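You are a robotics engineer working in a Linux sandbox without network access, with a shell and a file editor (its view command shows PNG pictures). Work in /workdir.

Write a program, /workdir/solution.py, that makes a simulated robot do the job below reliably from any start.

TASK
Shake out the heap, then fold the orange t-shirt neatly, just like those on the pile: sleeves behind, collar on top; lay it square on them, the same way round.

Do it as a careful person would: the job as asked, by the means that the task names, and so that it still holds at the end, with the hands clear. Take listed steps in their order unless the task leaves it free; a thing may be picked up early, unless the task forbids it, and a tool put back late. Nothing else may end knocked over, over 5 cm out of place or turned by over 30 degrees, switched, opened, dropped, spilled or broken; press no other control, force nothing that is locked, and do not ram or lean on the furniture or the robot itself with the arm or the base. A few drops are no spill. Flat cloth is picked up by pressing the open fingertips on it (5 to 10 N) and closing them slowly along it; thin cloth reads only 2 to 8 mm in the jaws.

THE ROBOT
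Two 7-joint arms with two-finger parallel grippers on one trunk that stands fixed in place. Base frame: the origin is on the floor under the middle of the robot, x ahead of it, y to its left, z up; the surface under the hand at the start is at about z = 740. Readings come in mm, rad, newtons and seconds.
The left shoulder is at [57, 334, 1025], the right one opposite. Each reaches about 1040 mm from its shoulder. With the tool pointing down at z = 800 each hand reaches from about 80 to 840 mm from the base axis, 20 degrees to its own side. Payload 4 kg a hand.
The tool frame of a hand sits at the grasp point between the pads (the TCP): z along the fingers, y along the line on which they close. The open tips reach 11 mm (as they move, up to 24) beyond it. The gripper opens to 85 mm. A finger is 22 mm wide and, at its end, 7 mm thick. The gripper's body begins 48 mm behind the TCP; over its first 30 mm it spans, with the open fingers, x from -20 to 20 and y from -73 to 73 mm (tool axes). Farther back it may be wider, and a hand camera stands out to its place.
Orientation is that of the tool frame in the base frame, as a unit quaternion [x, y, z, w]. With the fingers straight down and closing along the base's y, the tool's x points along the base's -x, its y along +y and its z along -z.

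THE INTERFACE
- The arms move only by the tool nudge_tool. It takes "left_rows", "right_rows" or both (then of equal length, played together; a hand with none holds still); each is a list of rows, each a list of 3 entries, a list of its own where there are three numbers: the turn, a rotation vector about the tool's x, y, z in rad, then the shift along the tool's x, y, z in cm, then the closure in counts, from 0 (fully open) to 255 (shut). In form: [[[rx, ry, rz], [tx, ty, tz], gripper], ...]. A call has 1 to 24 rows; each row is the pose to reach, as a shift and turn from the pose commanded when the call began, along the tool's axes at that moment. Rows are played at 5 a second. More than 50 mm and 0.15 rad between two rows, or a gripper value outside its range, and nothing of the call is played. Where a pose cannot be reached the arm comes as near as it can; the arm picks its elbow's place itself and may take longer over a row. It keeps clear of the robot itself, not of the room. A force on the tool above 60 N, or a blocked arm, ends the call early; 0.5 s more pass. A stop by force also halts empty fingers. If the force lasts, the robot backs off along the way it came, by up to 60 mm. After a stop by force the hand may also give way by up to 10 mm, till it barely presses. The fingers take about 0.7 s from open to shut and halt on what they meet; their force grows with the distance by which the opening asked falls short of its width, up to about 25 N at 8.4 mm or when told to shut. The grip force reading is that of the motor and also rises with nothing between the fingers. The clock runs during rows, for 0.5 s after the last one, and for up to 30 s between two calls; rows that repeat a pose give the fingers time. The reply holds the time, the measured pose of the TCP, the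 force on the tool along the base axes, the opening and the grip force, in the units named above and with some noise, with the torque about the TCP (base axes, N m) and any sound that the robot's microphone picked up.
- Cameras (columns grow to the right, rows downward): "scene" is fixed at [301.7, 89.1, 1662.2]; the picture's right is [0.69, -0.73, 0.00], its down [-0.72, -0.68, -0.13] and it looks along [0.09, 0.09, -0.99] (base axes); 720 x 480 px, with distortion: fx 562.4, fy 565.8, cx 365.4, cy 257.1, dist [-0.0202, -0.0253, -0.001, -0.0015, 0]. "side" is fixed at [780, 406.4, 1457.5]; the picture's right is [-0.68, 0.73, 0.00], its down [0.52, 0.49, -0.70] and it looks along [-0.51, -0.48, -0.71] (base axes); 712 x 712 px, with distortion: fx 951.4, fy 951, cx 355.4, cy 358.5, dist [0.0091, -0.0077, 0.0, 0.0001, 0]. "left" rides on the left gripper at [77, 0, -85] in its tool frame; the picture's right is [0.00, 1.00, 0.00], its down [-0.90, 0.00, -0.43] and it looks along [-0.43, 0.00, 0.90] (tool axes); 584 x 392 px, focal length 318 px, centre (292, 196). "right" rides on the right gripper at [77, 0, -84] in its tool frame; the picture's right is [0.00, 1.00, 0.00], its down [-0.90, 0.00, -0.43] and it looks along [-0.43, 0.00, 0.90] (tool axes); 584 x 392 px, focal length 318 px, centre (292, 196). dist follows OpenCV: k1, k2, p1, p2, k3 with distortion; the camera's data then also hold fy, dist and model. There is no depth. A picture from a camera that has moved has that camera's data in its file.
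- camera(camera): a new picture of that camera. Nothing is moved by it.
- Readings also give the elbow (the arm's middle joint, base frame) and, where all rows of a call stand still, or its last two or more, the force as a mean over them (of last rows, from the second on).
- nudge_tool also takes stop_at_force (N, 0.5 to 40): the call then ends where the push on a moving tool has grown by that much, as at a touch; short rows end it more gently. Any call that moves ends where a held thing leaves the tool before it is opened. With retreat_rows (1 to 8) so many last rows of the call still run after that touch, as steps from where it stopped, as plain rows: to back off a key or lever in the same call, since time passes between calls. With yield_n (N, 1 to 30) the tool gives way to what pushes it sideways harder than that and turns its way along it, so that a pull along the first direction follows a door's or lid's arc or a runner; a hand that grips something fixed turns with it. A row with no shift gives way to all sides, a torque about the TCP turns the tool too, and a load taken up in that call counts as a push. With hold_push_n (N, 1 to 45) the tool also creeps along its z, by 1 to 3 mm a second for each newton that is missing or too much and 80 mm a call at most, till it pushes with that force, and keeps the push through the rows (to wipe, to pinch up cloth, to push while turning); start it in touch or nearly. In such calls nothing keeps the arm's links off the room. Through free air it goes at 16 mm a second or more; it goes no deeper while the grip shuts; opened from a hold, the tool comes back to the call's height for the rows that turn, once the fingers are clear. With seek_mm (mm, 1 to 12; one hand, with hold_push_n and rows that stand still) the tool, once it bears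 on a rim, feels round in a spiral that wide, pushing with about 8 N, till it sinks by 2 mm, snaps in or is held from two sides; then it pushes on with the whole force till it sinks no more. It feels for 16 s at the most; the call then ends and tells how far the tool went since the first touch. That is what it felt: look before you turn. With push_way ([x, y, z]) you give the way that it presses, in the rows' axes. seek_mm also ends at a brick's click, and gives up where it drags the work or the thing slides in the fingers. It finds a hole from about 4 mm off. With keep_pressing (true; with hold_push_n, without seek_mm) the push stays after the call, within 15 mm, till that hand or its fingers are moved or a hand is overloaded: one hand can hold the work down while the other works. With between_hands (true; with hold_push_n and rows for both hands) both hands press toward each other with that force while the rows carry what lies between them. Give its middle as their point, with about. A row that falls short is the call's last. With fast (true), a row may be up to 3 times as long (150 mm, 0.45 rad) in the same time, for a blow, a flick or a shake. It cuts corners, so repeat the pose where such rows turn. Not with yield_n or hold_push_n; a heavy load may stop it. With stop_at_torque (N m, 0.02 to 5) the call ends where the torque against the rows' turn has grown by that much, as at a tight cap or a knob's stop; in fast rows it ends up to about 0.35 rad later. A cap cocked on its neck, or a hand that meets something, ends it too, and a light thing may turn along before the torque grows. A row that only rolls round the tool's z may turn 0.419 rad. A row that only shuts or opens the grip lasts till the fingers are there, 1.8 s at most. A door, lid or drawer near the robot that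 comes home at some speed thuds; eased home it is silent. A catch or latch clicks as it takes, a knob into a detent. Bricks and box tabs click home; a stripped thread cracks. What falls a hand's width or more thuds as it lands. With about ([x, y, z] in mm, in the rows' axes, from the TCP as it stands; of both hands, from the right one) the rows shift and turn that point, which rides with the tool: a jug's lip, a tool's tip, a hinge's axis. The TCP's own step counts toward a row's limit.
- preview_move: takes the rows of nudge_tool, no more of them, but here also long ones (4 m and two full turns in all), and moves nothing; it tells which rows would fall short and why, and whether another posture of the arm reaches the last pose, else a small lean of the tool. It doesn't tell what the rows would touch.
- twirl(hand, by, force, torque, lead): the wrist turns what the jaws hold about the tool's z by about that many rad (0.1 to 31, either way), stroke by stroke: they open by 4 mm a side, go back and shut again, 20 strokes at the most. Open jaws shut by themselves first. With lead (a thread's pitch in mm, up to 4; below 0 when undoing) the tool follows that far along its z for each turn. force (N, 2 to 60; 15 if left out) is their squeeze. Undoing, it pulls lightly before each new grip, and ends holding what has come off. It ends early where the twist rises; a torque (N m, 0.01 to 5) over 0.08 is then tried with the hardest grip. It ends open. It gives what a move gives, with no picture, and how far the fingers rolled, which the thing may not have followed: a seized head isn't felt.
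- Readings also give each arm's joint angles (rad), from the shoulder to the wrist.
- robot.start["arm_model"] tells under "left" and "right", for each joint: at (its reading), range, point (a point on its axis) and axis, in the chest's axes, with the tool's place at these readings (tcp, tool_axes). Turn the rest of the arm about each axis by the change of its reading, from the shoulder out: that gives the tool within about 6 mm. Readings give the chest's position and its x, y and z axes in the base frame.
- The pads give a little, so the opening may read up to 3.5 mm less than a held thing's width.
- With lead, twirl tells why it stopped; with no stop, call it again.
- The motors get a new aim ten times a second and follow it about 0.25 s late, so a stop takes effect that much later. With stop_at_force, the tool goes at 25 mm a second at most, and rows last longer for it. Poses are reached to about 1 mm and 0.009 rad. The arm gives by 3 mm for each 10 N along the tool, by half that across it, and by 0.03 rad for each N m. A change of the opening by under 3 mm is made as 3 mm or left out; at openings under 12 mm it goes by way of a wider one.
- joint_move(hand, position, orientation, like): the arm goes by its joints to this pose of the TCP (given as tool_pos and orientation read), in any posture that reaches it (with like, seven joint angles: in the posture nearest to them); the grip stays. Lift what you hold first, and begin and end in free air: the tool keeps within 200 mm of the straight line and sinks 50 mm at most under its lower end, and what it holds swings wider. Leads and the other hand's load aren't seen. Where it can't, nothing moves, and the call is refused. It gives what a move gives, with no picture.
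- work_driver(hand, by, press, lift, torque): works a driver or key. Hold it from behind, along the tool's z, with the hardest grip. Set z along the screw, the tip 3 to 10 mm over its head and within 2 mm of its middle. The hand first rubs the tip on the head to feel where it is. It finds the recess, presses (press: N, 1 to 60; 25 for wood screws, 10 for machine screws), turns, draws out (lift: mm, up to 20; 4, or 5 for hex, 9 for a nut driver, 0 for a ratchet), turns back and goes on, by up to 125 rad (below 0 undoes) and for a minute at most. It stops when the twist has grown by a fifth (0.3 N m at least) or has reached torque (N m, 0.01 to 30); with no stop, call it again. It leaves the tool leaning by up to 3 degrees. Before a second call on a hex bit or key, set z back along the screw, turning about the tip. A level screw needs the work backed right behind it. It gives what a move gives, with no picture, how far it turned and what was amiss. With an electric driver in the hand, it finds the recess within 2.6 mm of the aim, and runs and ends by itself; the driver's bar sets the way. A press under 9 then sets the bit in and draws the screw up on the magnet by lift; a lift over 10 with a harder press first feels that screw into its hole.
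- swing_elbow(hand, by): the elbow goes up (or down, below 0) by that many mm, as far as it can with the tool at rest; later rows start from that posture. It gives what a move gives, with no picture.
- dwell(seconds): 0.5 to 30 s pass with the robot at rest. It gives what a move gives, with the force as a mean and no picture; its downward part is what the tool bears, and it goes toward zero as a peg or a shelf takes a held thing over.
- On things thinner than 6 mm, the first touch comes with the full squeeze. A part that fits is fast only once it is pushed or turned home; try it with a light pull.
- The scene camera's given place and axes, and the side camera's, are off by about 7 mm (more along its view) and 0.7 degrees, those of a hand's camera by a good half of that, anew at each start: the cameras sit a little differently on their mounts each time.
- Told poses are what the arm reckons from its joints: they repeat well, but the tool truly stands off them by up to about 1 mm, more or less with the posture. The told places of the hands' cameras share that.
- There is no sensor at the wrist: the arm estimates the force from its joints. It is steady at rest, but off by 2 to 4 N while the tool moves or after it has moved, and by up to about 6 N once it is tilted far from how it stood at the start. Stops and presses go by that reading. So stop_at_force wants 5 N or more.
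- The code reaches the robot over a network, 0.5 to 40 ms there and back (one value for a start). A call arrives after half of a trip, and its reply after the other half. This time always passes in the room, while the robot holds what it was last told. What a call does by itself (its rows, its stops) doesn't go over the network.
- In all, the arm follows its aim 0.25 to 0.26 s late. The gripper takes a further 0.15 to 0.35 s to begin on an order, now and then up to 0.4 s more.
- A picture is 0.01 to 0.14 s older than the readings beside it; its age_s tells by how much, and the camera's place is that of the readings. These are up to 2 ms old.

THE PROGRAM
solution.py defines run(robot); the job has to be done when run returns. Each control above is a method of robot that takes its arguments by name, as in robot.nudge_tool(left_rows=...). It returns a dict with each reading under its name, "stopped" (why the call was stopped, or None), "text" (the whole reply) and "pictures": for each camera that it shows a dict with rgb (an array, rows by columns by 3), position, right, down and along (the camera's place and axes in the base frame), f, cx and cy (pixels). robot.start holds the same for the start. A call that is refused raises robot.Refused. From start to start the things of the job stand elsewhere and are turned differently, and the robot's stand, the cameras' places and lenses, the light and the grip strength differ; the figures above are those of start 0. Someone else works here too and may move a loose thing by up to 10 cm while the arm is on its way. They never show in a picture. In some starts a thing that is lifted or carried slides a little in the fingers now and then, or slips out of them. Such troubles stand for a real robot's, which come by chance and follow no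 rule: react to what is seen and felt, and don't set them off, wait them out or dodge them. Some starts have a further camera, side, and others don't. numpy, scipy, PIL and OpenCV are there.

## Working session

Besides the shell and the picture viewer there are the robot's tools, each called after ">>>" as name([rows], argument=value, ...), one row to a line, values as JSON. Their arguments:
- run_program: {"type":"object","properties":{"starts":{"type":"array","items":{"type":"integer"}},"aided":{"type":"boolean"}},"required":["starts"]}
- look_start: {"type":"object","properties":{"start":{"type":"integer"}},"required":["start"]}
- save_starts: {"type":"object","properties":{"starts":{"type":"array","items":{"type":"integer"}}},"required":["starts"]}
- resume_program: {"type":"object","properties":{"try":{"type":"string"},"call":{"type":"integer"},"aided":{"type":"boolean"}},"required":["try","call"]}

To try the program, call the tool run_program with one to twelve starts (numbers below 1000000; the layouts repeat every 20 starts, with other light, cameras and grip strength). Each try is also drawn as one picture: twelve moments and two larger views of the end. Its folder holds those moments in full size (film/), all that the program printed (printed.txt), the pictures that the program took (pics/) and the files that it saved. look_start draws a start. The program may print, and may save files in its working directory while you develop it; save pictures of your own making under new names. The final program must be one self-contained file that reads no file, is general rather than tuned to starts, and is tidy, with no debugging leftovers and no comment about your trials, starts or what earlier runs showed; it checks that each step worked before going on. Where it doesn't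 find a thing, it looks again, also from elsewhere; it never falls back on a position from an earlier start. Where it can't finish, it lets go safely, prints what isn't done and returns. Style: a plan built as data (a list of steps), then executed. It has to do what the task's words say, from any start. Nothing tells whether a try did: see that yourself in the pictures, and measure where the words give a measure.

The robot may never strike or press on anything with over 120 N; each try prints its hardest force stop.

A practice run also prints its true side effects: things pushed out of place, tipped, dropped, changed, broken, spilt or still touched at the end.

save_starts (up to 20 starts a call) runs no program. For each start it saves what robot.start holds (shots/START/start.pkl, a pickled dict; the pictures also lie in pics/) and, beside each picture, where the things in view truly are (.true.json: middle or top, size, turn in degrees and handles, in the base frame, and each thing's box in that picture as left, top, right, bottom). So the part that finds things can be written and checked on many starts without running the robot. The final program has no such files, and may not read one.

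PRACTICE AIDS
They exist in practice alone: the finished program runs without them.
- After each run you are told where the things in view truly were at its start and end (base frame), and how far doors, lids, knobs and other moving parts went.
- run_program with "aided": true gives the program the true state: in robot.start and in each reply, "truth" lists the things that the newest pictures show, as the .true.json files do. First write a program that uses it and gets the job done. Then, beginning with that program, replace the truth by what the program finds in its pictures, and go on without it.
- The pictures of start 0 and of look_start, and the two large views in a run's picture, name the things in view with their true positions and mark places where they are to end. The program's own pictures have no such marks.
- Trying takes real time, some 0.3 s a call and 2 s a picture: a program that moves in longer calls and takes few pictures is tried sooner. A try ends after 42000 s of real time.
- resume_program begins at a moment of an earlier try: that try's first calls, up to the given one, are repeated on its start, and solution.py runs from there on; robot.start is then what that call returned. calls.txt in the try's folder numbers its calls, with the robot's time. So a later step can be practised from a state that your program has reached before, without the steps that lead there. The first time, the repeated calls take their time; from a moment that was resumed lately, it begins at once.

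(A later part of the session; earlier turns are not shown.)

```bash
cd /workdir && cat src/d_plan.py src/e_do.py src/f_shape.py
```

```text
# ---------------------------------------------------------------- planning
# A track is what one hand's fingertips have to do: rows of
# [x, y, height over the table, bearing of the pinched ridge, opening, grounded, tilt].
# The tilt leans the fingers across the ridge, toward its left. Where a row is grounded,
# any further lean has to leave both fingertips on the table. A track that pinches
# begins with two rows: the open fingers set down, and the same fingers shut.
# As an edge is turned over, the tilt goes to LANDING_TILT and any twist is mirrored;
# the lean along the ridge had best stay as it is, or one end of the edge goes slack.
# The last row of a track is where the fingers go once they have let go.

WRIST_TO_TIP = WRIST + 24
EASY_SPAN = 680.0
THING_HEIGHT = 85.0
LANDING_TILT = -0.35
NO_WAY = 100.0


def lean_needed(hand, track, way):
    """The least lean toward a bearing that brings the wrist within easy reach."""
    offset, rise = track[..., :2] - SHOULDER[hand][:2], TABLE + track[..., 2] - SHOULDER[hand][2]
    ahead = np.maximum((offset * heading(way)).sum(-1), 1.0)
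    excess = (norm(offset)**2 + rise**2 + WRIST_TO_TIP**2 - EASY_SPAN**2) / (2 * WRIST_TO_TIP)
    lean = np.arcsin(np.clip(excess / np.hypot(ahead, rise), -1, 1)) + np.arctan2(rise, ahead)
    return np.clip(np.maximum(lean, (track[..., 2] - 220) / 450), -1, np.where(track[..., 2] < 120, 1.12, 1.5))


def way_to_reach(hand, points):
    """The bearing toward which a hand best leans: away from its shoulder, and round the other arm's foot."""
    across = np.clip((-SIDE[hand] * points[..., 1] - 100) / 200, 0, 1)
    return bearing(points - SHOULDER[hand][:2]) - SIDE[hand] * across * np.clip((370 - points[..., 0]) / 480, 0, 0.5)


def follow(hand, track, twist, slant, upright):
    """The poses for a track: the hand twisted off the ridge, slanted toward its camera, perhaps not tilted in the air."""
    turned_over = (1 - track[..., 5]) * track[..., 6] / LANDING_TILT
    yaw = track[..., 3] + twist - turned_over * wrap(2 * twist)
    way = np.where(track[..., 5] > 0, yaw, way_to_reach(hand, track[..., :2]))
    tilt = (track[..., 6] * np.maximum(1 - upright, track[..., 5]))[..., None] * heading(track[..., 3] + ACROSS)
    lean = tilt + np.asarray(slant)[..., None] * heading(yaw)
    lean += np.maximum(lean_needed(hand, track, way) - (lean * heading(way)).sum(-1), 0)[..., None] * heading(way)
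    height = TABLE + track[..., 2] + 10 * np.sin(norm(lean)) + track[..., 4] / 2 * np.abs(track[..., 6] * np.cos(twist))
    return np.stack(np.broadcast_arrays(track[..., 0], track[..., 1], height, yaw,
                                        lean[..., 0], lean[..., 1], track[..., 4]), -1)


STYLES = np.array([(twist, slant, upright, swivel) for twist in np.arange(-12, 12) * np.pi / 12
                   for slant in (0, -0.3, 0.3, 0.5) for upright in (0, 1) for swivel in (0.45, 0.0, 0.9)])


def styles_for(hand, track, fussiness, chart):
    """The ways for one hand to follow a track, the best first: their costs, styles and arm balls."""
    styles = STYLES if track[-2, 6] else STYLES[STYLES[:, 2] == 0]
    twist, slant, upright, swivel = styles.T[..., None]
    poses = follow(hand, track, twist, slant, upright)
    joints, elbows, spare = posture(hand, poses, swivel)
    balls = arm_balls(hand, tcp_of(poses), tool_axes(poses), elbows)
    worst = strain(joints, spare).max(-1)
    swing = np.abs(np.diff(joints[..., 4:], axis=1)).max((1, 2))
    pitch = (poses[..., 4:6] * heading(poses[..., 3])).sum(-1)
    skew = (pitch[:, -2] - pitch[:, 1]) * bool(track[-2, 6])
    low = balls[..., 2] - BALL_RADII - TABLE
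    crowding = np.minimum(BALL_RADII - sample(chart.to_things, balls), THING_HEIGHT - low).max((1, 2))
    fingertips = place(poses[:, :1, [0, 1, 3]], lattice([-11, 11], [-1, 1]) * [1, track[0, 4] / 2 + 7])
    finger_room = sample(chart.to_things, fingertips).min(-1) if track[0, 2] < 20 else np.inf
    cost = (fussiness * np.sin(twist[:, 0])**2 + 0.3 * np.abs(slant[:, 0]) + 0.8 * upright[:, 0]
            + 0.2 * np.abs(swivel[:, 0] - 0.45) + 2 * worst**2 + 0.1 * np.abs(joints[..., 6]).max(-1)
            + (norm(poses[..., 4:6]) * track[:, 5]).max(-1)**4 + 6 * skew**2
            + (np.maximum(crowding, 0) / 25)**2 + np.maximum(12 - finger_room, 0) / 8
            + NO_WAY * ((worst > 1) | (swing > 2) | (low[..., 2:].min((1, 2)) < 0) | (finger_room < 0)))
    best = np.argsort(cost)[:(cost < NO_WAY).sum()]
    return cost[best], styles[best], balls[best]


def share_out(tracks, fussiness, chart, orders=(HANDS, HANDS[::-1])):
    """Gives two tracks to the hands. Returns the cost and, by hand, its track and style."""
    best = NO_WAY, None
    for order in orders:
        given = dict(zip(order, tracks))
        if any((norm(track[:, :2] - SHOULDER[hand][:2]) > 1060).any() for hand, track in given.items()):
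            continue
        (left_costs, left_styles, left_balls), (right_costs, right_styles, right_balls) = (
            styles_for(hand, given[hand], fussiness, chart) for hand in HANDS)
        sums = left_costs[:, None] + right_costs
        ranking = np.argsort(sums, axis=None)[:2400]
        for first in range(0, len(ranking), 60):
            i, j = np.unravel_index(ranking[first:first + 60], sums.shape)
            if sums[i[0], j[0]] > best[0] - 0.1:
                break
            gaps = arm_gap(left_balls[i], right_balls[j]).min(-1)
            costs = sums[i, j] + (np.maximum(50 - gaps, 0) / 30)**2 + NO_WAY * (gaps < 10)
            k = costs.argmin()
            if costs[k] < best[0]:
                best = costs[k], {"left": (given["left"], left_styles[i[k]]),
                                  "right": (given["right"], right_styles[j[k]])}
    return best


def give_to_one(track, fussiness, chart):
    """Gives a track to the hand that follows it best. Returns the cost and the job."""
    best = NO_WAY, None
    for hand in HANDS:
        costs, styles, _ = styles_for(hand, track, fussiness, chart)
        if len(costs) and costs[0] < best[0]:
            best = costs[0], {hand: (track, styles[0])}
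    return best


def cost_of(option):
    return option[0]


def cheapest(options, purpose):
    """The option of least cost, without that cost; each begins with its cost and its job."""
    options = [option for option in options if option[1]]
    if not options:
        raise Setback(f"the arms have no way to {purpose}")
    return min(options, key=cost_of)[1:]


# ---------------------------------------------------------------- handling
# A job gives each working hand its track and the style in which it follows it.

HOVER = 110.0
EMPTY = 0.8


def poses_of(job, rows=slice(None)):
    return {hand: follow(hand, track[rows], *style[:3]) for hand, (track, style) in job.items()}


def raised(pose, rise, opening=None):
    return np.r_[pose[:2], pose[2] + rise, pose[3:6], pose[6] if opening is None else opening]


def staging(job, room):
    """For each hand an easy pose near the one over the start of its track, the arms about this much room apart."""
    shifts, poses, costs, balls = lattice(*[np.arange(-120, 121, 40)] * 2), {}, [], []
    for hand, (track, (*style, swivel)) in job.items():
        poses[hand] = raised(follow(hand, track[0], *style), HOVER + 50) + np.pad(shifts, ((0, 0), (0, 5)))
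        joints, elbows, spare = posture(hand, poses[hand], swivel)
        costs.append(2 * strain(joints, spare)**4 + norm(shifts) / 150)
        balls.append(arm_balls(hand, tcp_of(poses[hand]), tool_axes(poses[hand]), elbows))
    cost = costs[0]
    if len(job) == 2:
        cost = np.add.outer(*costs) + (np.maximum(room - arm_gap(balls[0][:, None], balls[1]), 0) / 50)**2
    return {hand: poses[hand][i] for hand, i in zip(job, np.unravel_index(cost.argmin(), cost.shape))}


def approach(arms, job):
    """Brings the hands near the starts of their tracks one by one, and from there over them together."""
    def stage(order, room):
        poses = staging(job, room)
        for hand in order:
            if hand in job:
                arms.travel(hand, poses[hand], swivel=job[hand][1][3])
            else:
                arms.park(hand)

    order = sorted(HANDS, key=lambda hand: (hand in job, -arms.miss(hand, parked(hand))))
    try:
        stage(order, 140)
    except Setback:
        for hand in order[::-1]:
            arms.park(hand)
        stage(order[::-1], 220)
    arms.move({hand: raised(pose, HOVER) for hand, pose in poses_of(job, 0).items()})


def press(arms, job, deeper=0.0):
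    """Sets the open fingertips down on the cloth."""
    starts = poses_of(job, 0)
    trouble = arms.move({hand: [raised(pose, rise) for rise in (30, 14, 3, -deeper)] for hand, pose in starts.items()})
    if trouble or any(arms.miss(hand, pose) > 30 or arms.pose(hand)[2] > pose[2] + 13 for hand, pose in starts.items()):
        raise Setback(f"the fingers did not get down on the cloth: {trouble or 'a hand fell short'}")


def pinch(arms, job):
    """Presses the fingertips on the cloth and closes them slowly along it; a hand that gets little presses harder."""
    for deeper, enough in ((0, 2.3), (2, 1.4), (3.5, EMPTY)):
        press(arms, job, deeper)
        paths = {}
        for hand, (opened, shut) in poses_of(job, slice(2)).items():
            parts = np.r_[np.linspace(0, 1 - 13 / opened[6], 4)[1:], 1].repeat(3)
            paths[hand] = raised(opened, -deeper) + parts[:, None] * (shut - opened)
        if arms.move(paths) or any(arms.read(hand, "width") > 13 for hand in job):
            arms.move({hand: [raised(path[-1], 3 + deeper)] * 3 for hand, path in paths.items()})
        if any(arms.read(hand, "width") > 20 for hand in job):
            raise Setback("the fingers did not shut")
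        job = {hand: work for hand, work in job.items() if arms.read(hand, "width") < enough}
        if not job:
            return
        arms.move({hand: [raised(paths[hand][-1], 20)] + [raised(pose, 30)] * 4 for hand, pose in poses_of(job, 0).items()})
    raise Setback("the fingers took no cloth")


def carry(arms, job, rows=slice(2, -1)):
    trouble = arms.move(poses_of(job, rows))
    if trouble:
        raise Setback(f"the cloth did not come along: {trouble}")


def stretch(arms, job, row, width):
    """Draws the hands apart at a row till the cloth is taut, or to a width, and widens the tracks to match."""
    tracks = [track for track, _ in job.values()]
    across = tracks[0][row, :2] - tracks[1][row, :2]
    outward = [np.r_[side * unit(across) / 2, np.zeros(5)] for side in (1, -1)]
    gains = np.arange(0, max(width - norm(across), 1), 5.0)[:, None]
    arms.move({hand: follow(hand, track[row] + gains * way, *style[:3])
               for (hand, (track, style)), way in zip(job.items(), outward)}, stop_at_force=4.5)
    gain = norm(arms.pose("left")[:2] - arms.pose("right")[:2]) - norm(across) - 16
    for track, way in zip(tracks, outward):
        track[row:] += gain * way


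def shake(arms, job, row, way):
    """Flaps what the hands hold to and fro along a bearing."""
    swing, dip = np.r_[45 * heading(way), np.zeros(5)], np.r_[0, 0, 25, np.zeros(4)]
    trouble = arms.move({hand: [pose + swing, pose + swing, pose - swing - dip, pose - swing - dip] * 2 + [pose] * 2
                         for hand, pose in poses_of(job, row).items()}, fast=True)
    if trouble:
        raise Setback(f"the shaking went wrong: {trouble}")


def put_down(arms, job):
    """After a mishap, lowers what is still held: back along the tracks if it has not come far, else on to their ends."""
    hand, poses = next(iter(poses_of(job).items()))
    row = 1 + norm(poses[1:-1, :3] - arms.pose(hand)[:3]).argmin()
    if any(arms.read(hand, "width") > EMPTY for hand in job):
        arms.move(poses_of(job, slice(row, 0, -1) if row <= 4 else slice(row, -1)), stop_at_force=20)


def let_go(arms, ends):
    """Opens the fingers a little, draws them off to these poses, opens them wide backward and lifts them."""
    paths = {}
    for hand, end in ends.items():
        pose = arms.pose(hand, end[3])
        sinking, wide = end[6] / 2 * abs(arms.axes(hand)[2, 1]), max(end[6], 58)
        back = np.r_[unit(pose[:2] - end[:2]) * (wide - end[6]) / 2, np.zeros(5)]
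        paths[hand] = ([raised(pose, sinking + rise, end[6]) for rise in (1, 2, 3, 3)] + [end]
                       + [raised(end + back, rise, wide) for rise in (6, 10, 12, 14, HOVER)])
    if arms.move(paths):
        for hand, path in paths.items():
            arms.move({hand: path[-1]})


def withdraw(arms):
    """Opens and lifts any hand that is shut or low, wherever it is."""
    ends = {hand: raised(pose, 40, max(pose[6], 40)) for hand in HANDS
            if (pose := arms.pose(hand))[6] < 20 or pose[2] < TABLE + 100}
    if ends:
        let_go(arms, ends)


# ------------------------------------------------------------------ shapes
# The shirt's frame stands on the middle of its hem and points to its collar.
# A folded shirt's frame stands on its middle and points to its collar too.

BODY_HALF, ARMPIT, SHIRT_LENGTH, PRINT_TO_TOP = 159.0, 255.0, 432.0, 177.0
FOLDED_HALF, FOLDED_LENGTH, PILE_HEIGHT = 94.0, 228.0, 54.0
SIZE_LIMIT, JUT_LIMIT, SETTLING = 25.0, 15.0, 8.0


def stroke(*corners):
    """Points every few mm along a line through these corners."""
    corners = np.array(corners, float)
    return np.vstack([np.linspace(a, b, int(norm(b - a) / 8) + 2)[:-1] for a, b in zip(corners, corners[1:])])


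def both_sides(points):
    return np.vstack([points, points * [1, -1]])


HEM = both_sides(stroke((0, 0), (3, 130)))
FLANK = stroke((25, BODY_HALF), (ARMPIT - 25, BODY_HALF))
NECKLINE = both_sides(stroke((419, 0), (421, 25), (SHIRT_LENGTH, 50), (420, 60), (410, 85)))
SHOULDER_LINE = stroke((410, 85), (390, 135))
FOLDED = both_sides(stroke((-110, 0), (-108, 70), (-98, 85), (0, 90), (88, 91), (98, 64), (110, 52), (101, 25), (100, 0)))
COLLAR_ARC = both_sides(stroke((42, 0), (47, 22), (62, 40), (80, 50)))


def fit_outline(mask, outline, guesses):
    """The frame that lays an outline best along a mask's edge, and how far off it lies on average."""
    field = clearance(mask)

    def offsets(frame):
        index = (place(frame[..., None, :], outline) - GRID[0, 0]) / CELL
        return ndimage.map_coordinates(field, np.moveaxis(index, -1, 0), order=1, mode="nearest")

    def misfit(frame):
        return np.minimum(np.abs(offsets(frame)), 30).mean(-1)

    guesses = np.atleast_2d(guesses)
    fits = np.array([least_squares(offsets, guess, x_scale=[1, 1, 0.005], loss="cauchy", f_scale=5).x
                     for guess in guesses[np.argsort(misfit(guesses))[:6]]])
    return fits[misfit(fits).argmin()], misfit(fits).min()


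def guesses_around(mask):
    """Frames at all angles on the middle of a mask."""
    return np.c_[np.tile(GRID[mask].mean(0), (72, 1)), np.arange(72) * np.pi / 36]


def extent(mask, frame, starts, way):
    """How far a mask reaches from each of these places of a frame, in a direction of that frame."""
    lengths = np.arange(-120, 320.0)
    points = np.array(starts, float)[..., None, :] + lengths[:, None] * way
    return np.where(sample(mask, place(frame, points)), lengths, lengths[0]).max(-1)


def edge(mask, frame, along, side):
    """How far out to a side a mask's edge lies, at these places along a frame."""
    return extent(mask, frame, np.c_[along, np.zeros(len(along))], (0, side))


def midline(mask, frame, along):
    return (edge(mask, frame, along, 1) - edge(mask, frame, along, -1)) / 2


def tip_of(mask, point, depth):
    """The middle of what a mask has within some depth of a point on its edge."""
    cells = GRID[mask]
    return cells[norm(cells - point) < depth].mean(0)


def hull_of(mask):
    return GRID[tuple(cv2.convexHull(cv2.findNonZero(mask.astype(np.uint8)))[:, 0, ::-1].T)]


def corners_of(mask, count):
    """The corners that matter most to a mask's hull, in their order round it."""
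    hull = hull_of(mask)
    while len(hull) > count:
        sides = np.stack([np.roll(hull, 1, axis=0) - hull, np.roll(hull, -1, axis=0) - hull], 1)
        hull = np.delete(hull, np.abs(np.linalg.det(sides)).argmin(), axis=0)
    return hull


def farthest_tips(mask):
    hull = hull_of(mask)
    spans = norm(hull[:, None] - hull)
    return [tip_of(mask, hull[i], 31) for i in np.unravel_index(spans.argmax(), spans.shape)]


def find_hem(mask):
    """The frame in which a mask ends like the lower part of a shirt, and its misfit."""
    field = ndimage.gaussian_filter(clearance(mask), 8)
    inward = bearing(np.stack(np.gradient(field), -1))
    rim = mask & ~morph(mask, cv2.MORPH_ERODE, 2)
    guesses = np.c_[GRID[rim], inward[rim]][::3]
    return fit_outline(mask, np.vstack([HEM, both_sides(FLANK[FLANK[:, 0] < 170])]), guesses)


def end_corner(mask, frame, side, slope=1.0):
    """The corner on one side of the end that a frame points away from."""
    cells = local(frame, GRID[mask])
    cells = cells[cells[:, 0] < cells[:, 0].min() + 120]
    return place(frame, cells[(side * cells[:, 1] - slope * cells[:, 0]).argmax()])


def end_grips(mask, frame):
    """Where to pinch the left and right corners of the end that a frame points away from."""
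    return [tip_of(mask, end_corner(mask, frame, side), 27) for side in (1, -1)]


def print_of(colours, mask):
    """Where the blue print on the shirt's front shows; None if it does not."""
    printed = morph(morph(mask, cv2.MORPH_ERODE, 4) & is_blue(colours), cv2.MORPH_OPEN, 4)
    return GRID[printed].mean(0) if printed.sum() * CELL**2 > 300 else None


def find_collar(colours, mask, frame):
    """How much darker than its surroundings the collar's arc is on a folded shirt, and how far it lies to the left."""
    shade = np.log(colours.mean(-1) + 1)
    dip = cv2.GaussianBlur(shade, (0, 0), 4.0) - cv2.GaussianBlur(shade, (0, 0), 1.0)
    shifts = lattice(np.arange(-20, 21, 2.0), np.arange(-30, 31, 2.0))
    contrasts = sample(np.minimum(dip, 0.08) * mask, place(frame, COLLAR_ARC + shifts[:, None])).mean(-1)
    return contrasts.max(), shifts[(contrasts - 0.0005 * np.abs(shifts[:, 1])).argmax(), 1]


def find_pile(colours, mask):
    """The frame of the pile's top shirt, turned toward the end that shows the collar, and its misfit."""
    fit = fit_outline(mask, FOLDED, guesses_around(mask))
    fits = fit, fit_outline(mask, FOLDED, fit[0] + [0, 0, np.pi])
    return min(fits, key=lambda fit: fit[1] - 100 * find_collar(colours, mask, fit[0])[0])


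def packet_edges(mask, frame):
    """How far a folded shirt's left side, fold and right side lie from its middle, at every 10 mm going round it."""
    along, across = np.arange(-90, 71, 10.0), np.arange(70, -71, -10.0)
    return [edge(mask, frame, along[::-1], 1), extent(mask, frame, np.c_[0 * across, across], (-1, 0)),
            edge(mask, frame, along, -1)]


def find_packet(colours, mask):
    """The frame of the folded shirt, turned away from the end with the print."""
    guesses, printed = guesses_around(mask), print_of(colours, mask)
    if printed is None:
        raise Untidy("the front of the folded shirt does not show")
    frame, _ = fit_outline(mask, FOLDED, guesses[np.cos(guesses[:, 2] - bearing(guesses[0, :2] - printed)) > 0.7])
    for _ in range(2):
        frame[2] -= np.mean([theilslopes(distances)[0] / 10 for distances in packet_edges(mask, frame)])
        left, fold, right = map(np.median, packet_edges(mask, frame))
        frame[:2] = place(frame, ((local(frame, GRID[mask])[:, 0].max() - fold) / 2, (left - right) / 2))
    return frame


def packet_flaws(colours, mask, frame, settling=0.0):
    """By how many mm a folded shirt that may yet settle is beyond each limit of neatness; below 0 where it is within it."""
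    length, width = np.ptp(local(frame, GRID[mask]), axis=0)
    left, fold, right = edges = packet_edges(mask, frame)
    above_print, play = length / 2 - local(frame, print_of(colours, mask))[0], SIZE_LIMIT + settling
    return {"is too long or too short": abs(length - FOLDED_LENGTH) - play,
            "is too wide": width + settling - 2 * FOLDED_HALF - SIZE_LIMIT,
            "is too narrow": 2 * FOLDED_HALF - np.median(left) - np.median(right) - play,
            "has a part sticking out": max(distances.max() - np.median(distances) for distances in edges) - JUT_LIMIT,
            "has its collar end bunched up": PRINT_TO_TOP - above_print - play,
            "has its collar off the middle": abs(find_collar(colours, mask, frame)[1]) - play}


def find_shirt(mask, guess, creases):
    """The frame of the shirt lying flat with these known creases, its misfit, and the sides not yet folded in."""
    outline = [HEM[np.abs(HEM[:, 1]) < 60], NECKLINE[np.abs(NECKLINE[:, 1]) < 65], *creases]
    guesses = guess + lattice([-30, 0, 30], [-30, 0, 30], [-0.15, 0, 0.15])
    widths = {side: np.median(edge(mask, guess, np.arange(150, 251, 10), side)) for side in (1, -1)}
    open_sides = sorted(widths, key=widths.get)[np.digitize(sum(widths.values()), [283, 215]):]
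    for side in open_sides:
        outline += [part * [1, side] for part in (HEM[HEM[:, 1] > 70], FLANK, SHOULDER_LINE)]
    return *fit_outline(mask, np.vstack(outline), guesses), open_sides


def shoulder_misfit(mask, frame):
    """How much the lines of the open shirt's two shoulders differ in shape."""
    left, right = (extent(mask, frame, lattice([300], side * np.arange(45, 136, 10)), (1, 0)) for side in (1, -1))
    return np.ptp(left - right)


def strip_axis(mask, frame, along):
    """How far to the left the middle of the strip lies, at these places along its frame."""
    ends = [np.median(midline(mask, frame, middle + np.arange(-50, 51, 10))) for middle in (70, 330)]
    return np.polyval(np.polyfit((70, 330), ends, 1), along)


def strip_flaws(mask, frame):
    """By how many mm the shirt with both sides folded in is beyond each limit; below 0 where it is within it."""
    along = np.arange(10, 391, 10)
    axis = strip_axis(mask, frame, along)
    halves = np.array([edge(mask, frame, along, side) - side * axis for side in (1, -1)])
    shoulders = np.median(halves[:, along > 220])
    return {"is too wide or too narrow": abs(2 * shoulders + SETTLING / 2 - 2 * FOLDED_HALF) - SIZE_LIMIT,
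            "has a part sticking out": halves.max() - shoulders - JUT_LIMIT - 2,
            "has its collar off the middle": abs(axis[-1]) - SIZE_LIMIT + 2}
```

```bash
cd /workdir && cat src/g_eyes.py src/h_tracks.py
```

```text
# ----------------------------------------------------------------- looking

Sight = namedtuple("Sight", "colours mask")
COLOUR_OF = {"shirt": is_orange, "pile": is_teal}
SEARCH_PLACES = [np.array(spot, float) for spot in ((550, -200), (550, 200), (450, -700), (450, 700))]


def nearest_hand(target):
    return min(HANDS, key=lambda hand: norm(target - SHOULDER[hand][:2]))


def patch_of(thing, colours, seen, least=8000):
    """The largest patch of a thing's colour in front of the robot, with any print on it."""
    mask = largest(morph(COLOUR_OF[thing](colours) & seen & (GRID[..., 0] > 0), cv2.MORPH_OPEN, 4), least)
    if mask is None or thing != "shirt":
        return mask
    hull = convex(mask)
    printed = morph(is_blue(colours) & hull, cv2.MORPH_OPEN, 8)
    return ndimage.binary_fill_holes(mask | (morph(printed, cv2.MORPH_DILATE, 14) & hull))


class Eyes:
    """Finds the shirt and the pile with the cameras, and charts the table on the way."""

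    def __init__(self, arms):
        self.arms, self.chart = arms, Chart()
        self.places, self.mounts, self.sights, self.doubted = {}, {}, {}, np.zeros(2)
        self.shirt = np.zeros(GRID.shape[:2], bool)
        self.notice([View(picture, arms, camera) for camera, picture in arms.robot.start["pictures"].items()])

    def notice(self, views):
        """Keeps the places of things that show in these views and have no place yet."""
        for thing in COLOUR_OF.keys() - self.places.keys():
            masks = [mask for view in views if (mask := patch_of(thing, *view.overhead(30))) is not None]
            if masks:
                self.places[thing] = GRID[max(masks, key=np.sum)].mean(0)

    def picture(self, camera):
        view = View(self.arms.robot.camera(camera=camera)["pictures"][camera], self.arms, camera)
        view.correct(self.mounts.get(camera, np.zeros(2)))
        return view

    def look_at(self, target, distance=620, roll=0.0):
        hand = nearest_hand(target)
        self.arms.park(OTHER[hand])
        self.arms.travel(hand, eye_pose(hand, target, distance, roll), slack=400)
        return self.picture(hand)

    def calibrate(self, thing, height):
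        """Finds how the nearest camera is off on its mount: rolled both ways it must show a thing in one place."""
        target, middles, slips = self.places[thing], [], []
        for roll in (-1.1, 1.1):
            view = self.look_at(target, 560, roll)
            colours, seen = view.overhead(height)
            mask = patch_of(thing, colours, seen)
            if mask is None or (morph(mask, cv2.MORPH_DILATE, 2) & ~seen).any():
                return
            middles.append(GRID[mask].mean(0))
            slips.append(view.slips())
        shift = np.linalg.solve(slips[0] - slips[1], middles[1] - middles[0])
        if norm(shift) < 22:
            self.mounts[nearest_hand(target)] = shift

    def search(self, thing):
        self.places.pop(thing, None)
        for spot in SEARCH_PLACES:
            self.notice([self.look_at(spot), self.picture("scene")])
            if thing in self.places:
                return
        raise Setback(f"the {thing} is nowhere to be seen")

    def find(self, thing, height=3.0, distance=620):
        """A whole view of a thing from above, pieced together from several looks if need be."""
        colours, seen, aside = np.zeros(GRID.shape[:2] + (3,), np.float32), np.zeros(GRID.shape[:2], bool), 0
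        for _ in range(5):
            if thing not in self.places:
                self.search(thing)
            if nearest_hand(self.places[thing]) not in self.mounts and not seen.any():
                self.calibrate(thing, height)
            target = self.places.pop(thing)
            view = self.look_at(target + aside, distance)
            new_colours, new_seen = view.overhead(height)
            colours, seen = np.where(new_seen[..., None], new_colours, colours), seen | new_seen
            mask = patch_of(thing, colours, seen)
            if mask is None:
                continue
            self.places[thing] = GRID[mask].mean(0)
            if thing == "shirt":
                self.shirt = mask
            self.chart.update(view, self.shirt)
            hidden = morph(mask, cv2.MORPH_DILATE, 4) & ~seen
            if hidden.any():
                aside = 0.5 * (GRID[hidden].mean(0) - self.places[thing])
            elif norm(self.places[thing] - target) < 90:
                self.sights[thing] = Sight(colours, mask), height
                return Sight(colours, mask)
        raise Setback(f"no look showed the whole {thing}")

    def check_unmoved(self, hand, reaches):
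        """Makes sure that near a hand the things' edges are where they were seen; once doubted, a new look is trusted."""
        view, distance = self.picture(hand), norm(GRID - self.arms.pose(hand)[:2])
        for thing, reach in reaches.items():
            sight, height = self.sights[thing]
            colours, seen = view.overhead(height)
            depth, play = clearance(sight.mask), 14 + height / 4
            changed = np.where(COLOUR_OF[thing](colours), depth < -play, (depth > play) & COLOUR_OF[thing](sight.colours))
            area = morph(changed & seen & (distance < reach), cv2.MORPH_OPEN, 4).sum() * CELL**2
            if area > 2200 and norm(self.doubted - self.places[thing]) > 10:
                self.doubted = self.places[thing]
                raise Setback(f"the {thing} seems to have been moved")


# ------------------------------------------------------------------ tracks

SLEEVE_LAY = [(110, 406), (10, 336), (90, 236), (200, 126), (320, 36), (370, 18), (390, 45)]
HEM_LAY = [(400, 480), (452, 436), (422, 376), (314, 246), (188, 126), (70, 36), (22, 14), (6, 42)]
LIFT_ROWS = 6
SIDE_GRIPS, CREASES, SIDE_SLACKS = (22, 320), np.array([82.0, 89.0]), (6, 12)
SHOULDER_GRIP, HALF_END = (384, 66), -3
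BALANCE = -6.0


def track_in(frame, rows):
    """Rows of [along, left, height, ridge, opening, grounded, tilt] in a frame, as a track."""
    rows = np.array(rows, float)
    return np.c_[place(frame, rows[:, :2]), rows[:, 2], rows[:, 3] + frame[2], rows[:, 4:]]


def lay_tracks(frame, half, path):
    """Two tracks, side by side, that lay hanging cloth along a path of (along, height)."""
    return [track_in(frame, [[along, side * half, height, ACROSS, 30 * ((along, height) == path[-1]), 0, 0]
                             for along, height in path]) for side in (1, -1)]


def lift_tracks(grips, frame, half, path):
    """Two tracks that pinch the cloth at two places, lift it, turn it to a frame and lay it there."""
    facing = frame[2] + wrap(bearing(grips[0] - grips[1]) - ACROSS - frame[2])
    start = np.r_[(grips[0] + grips[1]) / 2, facing, norm(grips[0] - grips[1]) / 2]
    end = np.r_[place(frame, [path[0][0], 0]), frame[2], half]
    bars = start + np.array([0, 0, 0.05, 0.3, 0.55, 0.8])[:, None] * (end - start)
    heights = path[0][1] * np.array([0, 0.004, 0.28, 0.6, 0.82, 0.95])
    return [np.vstack([np.c_[place(bars[:, :3], bars[:, 3:] * [0, side]), heights, bars[:, 2] + ACROSS,
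                             38 * (heights == 0), heights < 5, np.zeros(LIFT_ROWS)], laying])
            for side, laying in zip((1, -1), lay_tracks(frame, half, path))]


def arc(frame, start, end, inward, opening, landing, brush, steps):
    """The track that rolls an edge up against a finger set down at start, turns it over to end and brushes it down."""
    start, end, time = np.array(start, float), np.array(end, float), np.linspace(0, 1, steps + 1)[1:]
    ridge, part = inward - ACROSS, 0.25 * (1 - np.cos(np.pi * time)) + 0.5 * time
    heights = 2 + landing * time + 0.41 * norm(end - start) * np.sin(np.pi * time)
    return track_in(frame, [[*(start - opening / 2 * heading(inward)), -1, ridge, opening, 1, 0.07],
                            [*start, 1.5, ridge, 0, 1, 0.07]]
                    + [[*(start + p * (end - start)), h, ridge, 0, 0, LANDING_TILT * p] for p, h in zip(part, heights)]
                    + [[*(end + brush * heading(inward)), 36, ridge, 22, 0, LANDING_TILT]])


def side_tracks(frame, side, edges=(BODY_HALF, 200), creases=CREASES, steps=8):
    """The tracks at hem and sleeve that fold a side over, so that it creases this far from the middle."""
    return [arc(frame, (along, side * (out - 28)), (along, side * (2 * crease - out + 28 + slack)),
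                -side * ACROSS, 38, landing, 24, steps)
            for along, out, crease, slack, landing in zip(SIDE_GRIPS, edges, creases, SIDE_SLACKS, (8, 12))]


def corner_track(frame, side, grip):
    """The track that brings a hem corner, which has stayed behind, after the rest of its side."""
    end = np.array([SIDE_GRIPS[0], side * (2 * CREASES[0] - BODY_HALF + 21 + SIDE_SLACKS[0])])
    return arc(frame, grip, end, bearing(end - grip), 38, 8, 24, 8)


def room_beyond_hem(frame, chart):
    return 35 + sample(chart.to_things, place(frame, lattice([-35], [-70, 0, 70]))).min()


def half_tracks(frame, chart, start=0.0, end=0.0, steps=10):
    """The tracks that bring the shoulders down on the hem, their middle going from start to end across."""
    (along, out), brush = SHOULDER_GRIP, np.clip(room_beyond_hem(frame, chart) - 16, 12, 38)
    return [arc(frame, (along, start + side * out), (HALF_END, end + side * out), np.pi, 44, 16, brush, steps)
            for side in (1, -1)]


def push_track(frames, along, height, ridge):
    """The track of open fingers that press on a place of the cloth and slide it through these frames."""
    frames = np.vstack([frames, frames[-1]])
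    rows = np.tile([0, 0, height, 0, 76, 1, 0.0], (len(frames), 1))
    rows[:, :2], rows[:, 3] = place(frames, (along, 0)), frames[:, 2] + ridge
    rows[-1, 2], rows[-1, 4] = 50, OPEN
    return rows


def draw_track(packet, pile, side, half):
    """The track that scoops up the near edge of a packet on one side of the pile, and draws it up and across."""
    bite, end = 46, -side * (half - 26)
    scoop = track_in(np.r_[packet[:2], pile[2] + wrap(packet[2] - pile[2])],
                     [[BALANCE, side * (bite - 29 - half), -2, 0, 58, 1, 0.2 * side],
                      [BALANCE, side * (bite - half), -1, 0, 0, 1, 0.5 * side]])
    heights = [40, 85, 115, 146, 150, 148, 132, 102, 70]
    lefts = np.r_[side * (FOLDED_HALF + 60), np.delete(np.linspace(side * (FOLDED_HALF + 20), end, 9), 2)]
    alongs = np.interp(range(len(heights)), [0, 3], [local(pile, scoop[1])[0], BALANCE + 3])
    return np.vstack([scoop, track_in(pile, [[*row, 0, 0, 0, 0] for row in zip(alongs, lefts, heights)]
                                      + [[alongs[-1], end - side * 18, 92, 0, 30, 0, 0]])])


def pat_track(pile):
    """The track of open fingers that pat down what lies on the pile."""
    spots = [(-5, 48), (-70, 48), (-70, -48), (-5, -48), (55, -48), (55, 48)]
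    return track_in(pile, [[*spot, PILE_HEIGHT + rise, 0, 52, 1, 0] for spot in spots for rise in (60, 8, 8, 60)])


# ---------------------------------------------------------- a place to work

FOOTPRINT = both_sides(np.array([(0, 0), (0, 80), (0, 160), (85, 160), (170, 160), (260, 170), (300, 190),
                                 (350, 190), (400, 120), (430, 50), (210, 0), (330, 60), (100, 60)], float))
HEM_LANDING = np.array([(140, 130), (85, 180), (60, 0), (60, -150), (145, -195)], float)
SHAKEN = np.array([(95, 150), (85, 0), (95, -172), (240, 160), (240, -160), (370, 195), (370, -195)], float)
STRIP = both_sides(stroke((0, 0), (0, 85), (400, 85), (430, 50), (420, 0))[::4])
STRIP_MIDDLE = np.array([215.0, 0.0])
NUDGES = lattice([-14, 0, 14], [-14, 0, 14], [-0.07, 0, 0.07])
EASY, AWKWARD = 1.6, 2.0


def best_frames(frames, costs, parts, count, found=()):
    """The cheapest few frames with their costs; the costly parts are added only while a frame can still win."""
    found = list(found)
    for cost, frame in sorted(zip(costs, frames), key=cost_of):
        bound = found[count - 1][0] if len(found) >= count else NO_WAY
        for part in parts:
            cost += part(frame) if cost < bound else 0
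        if cost < bound:
            bisect.insort(found, (cost, frame), key=cost_of)
    return found


def room_cost(frames, outline, chart):
    """Grows where an outline comes near other things or the table's edge, or lies beyond an arm's reach."""
    room = sample(chart.room, place(frames[:, None], outline)).min(-1)
    ends = place(frames[:, None], [(0, 0), (400, 0)])
    far = np.maximum(*(norm(ends - SHOULDER[hand][:2]).max(-1) for hand in HANDS))
    return (np.maximum(30 - room, 0) / 20)**2 + NO_WAY * ((room < -10) | (far > 1100))


def side_cost(frame, side, chart):
    return sum(give_to_one(track, 4, chart)[0] for track in side_tracks(frame, side, steps=2))


def half_cost(frame, chart, steps=3):
    """The cost of folding in half, which needs table under the shoulders and room beyond the hem."""
    hem_room = room_beyond_hem(frame, chart)
    grip_room = sample(chart.to_edge, place(frame, lattice([384, 412], [-77, 77]))).min()
    if grip_room < -5:
        return NO_WAY
    return (share_out(half_tracks(frame, chart, steps=steps), 14, chart)[0]
            + np.interp(hem_room, (0, 25, 70), (6, 2.2, 0)) + (max(12 - grip_room, 0) / 7)**2)


def lift_options(grips, places, order, half, path, chart):
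    """The costs, jobs and frames of lifting the cloth at two grips and laying it in each of these places."""
    options = [(*share_out(lift_tracks(grips, frame, half, path), 0.4, chart, [order]), frame, cost)
               for cost, frame in places]
    return [(lifting + cost, job, frame) for lifting, job, frame, cost in options if job]


def work_places(chart, order, pile):
    """Frames in which the hands, in this order, can lay the shirt and then fold it, the best first."""
    parts = [lambda frame: share_out(lay_tracks(frame, 145, HEM_LAY), 0, chart, [order])[0],
             lambda frame: min(half_cost(frame, chart), AWKWARD + 6),
             lambda frame: side_cost(frame, 1, chart),
             lambda frame: side_cost(frame, -1, chart)]

    def search(frames, found):
        turning = 0.5 * wrap(frames[:, 2] + np.pi - pile[2])**2 / np.pi
        return best_frames(frames, room_cost(frames, FOOTPRINT, chart) + turning, parts, 6, found)

    found = search(lattice(np.arange(0, 1000, 40), np.arange(-1000, 1000, 40), np.arange(-15, 15) * np.pi / 15), [])
    for _, frame in found[:3]:
        found = search(frame + NUDGES, found)
    return found


def shaking_options(tips, places, chart):
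    """The best way to lay a shirt by its sleeves near these places, so that its hem comes to lie clear of things."""
    def lifting(frame):
        return share_out(lift_tracks(tips, frame, 192, SLEEVE_LAY), 0.4, chart, [HANDS])[0]

    shifts = lattice(np.arange(-60, 91, 30), np.arange(-75, 76, 25))
    frames = np.vstack([np.c_[place(frame, shifts), np.full(len(shifts), frame[2])] for _, frame in places])
    hem_room = sample(chart.to_things, place(frames[:, None], HEM_LANDING)).min(-1)
    costs = (np.add.outer([0.7 * cost for cost, _ in places], norm(shifts) / 50).ravel()
             + room_cost(frames, SHAKEN, chart) + (np.maximum(50 - hem_room, 0) / 20)**2)
    return lift_options(tips, best_frames(frames, costs, [lifting], 1)[:1], HANDS, 192, SLEEVE_LAY, chart)


def sweeps(start, goal):
    """Smooth ways, bent to either side, of sliding a frame to a goal."""
    time = np.linspace(0, 1, 13)[:, None]
    aside = heading(bearing(goal[:2] - start[:2]) + ACROSS)
    straight = start + time * np.r_[goal[:2] - start[:2], wrap(goal[2] - start[2])]
    return [straight + np.r_[aside * bend, 0] * np.sin(np.pi * time) for bend in range(-300, 301, 30)]


def sweep_cost(way, outline, chart):
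    """Grows with the length of a way, and where an outline on it nears things or hangs over the table's edge."""
    rim = place(way[..., None, :], outline)
    crowding = np.maximum(25 - sample(chart.to_things, rim).min(-1), 0) / 12
    overhang = np.maximum(-sample(chart.to_edge, rim).min(-1), 0) / 38
    return norm(np.diff(way[..., :2], axis=-2)).sum(-1) / 300 + (crowding**2 + overhang**3)[..., 1:].max(-1)


def strip_sweep(start, goal):
    """The frames through which the strip slides to a goal, turning about its middle."""
    way = np.linspace(start, goal, 5, axis=-2)
    way[..., :2] = np.linspace(place(start, STRIP_MIDDLE), place(goal, STRIP_MIDDLE), 5, axis=-2)
    way[..., :2] = place(way, -STRIP_MIDDLE)
    return way


def strip_places(chart, frame):
    """Frames to which the strip can slide and in which it is easy to fold in half, the best first."""
    def search(frames, found):
        costs = sweep_cost(strip_sweep(frame, frames), STRIP, chart) + 0.4 * np.abs(frames[:, 2] - frame[2])
        far = np.maximum(*(norm(place(frames, (400, 0)) - SHOULDER[hand][:2]) for hand in HANDS))
        return best_frames(frames, costs + NO_WAY * (far > 1000), [lambda goal: half_cost(goal, chart)], 6, found)

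    found = search(frame + lattice(*[np.arange(-300, 301, 25)] * 2, np.arange(-10, 11) * 0.15), [])
    for _, goal in found[:3]:
        found = search(goal + 0.7 * NUDGES, found)
    return found
```

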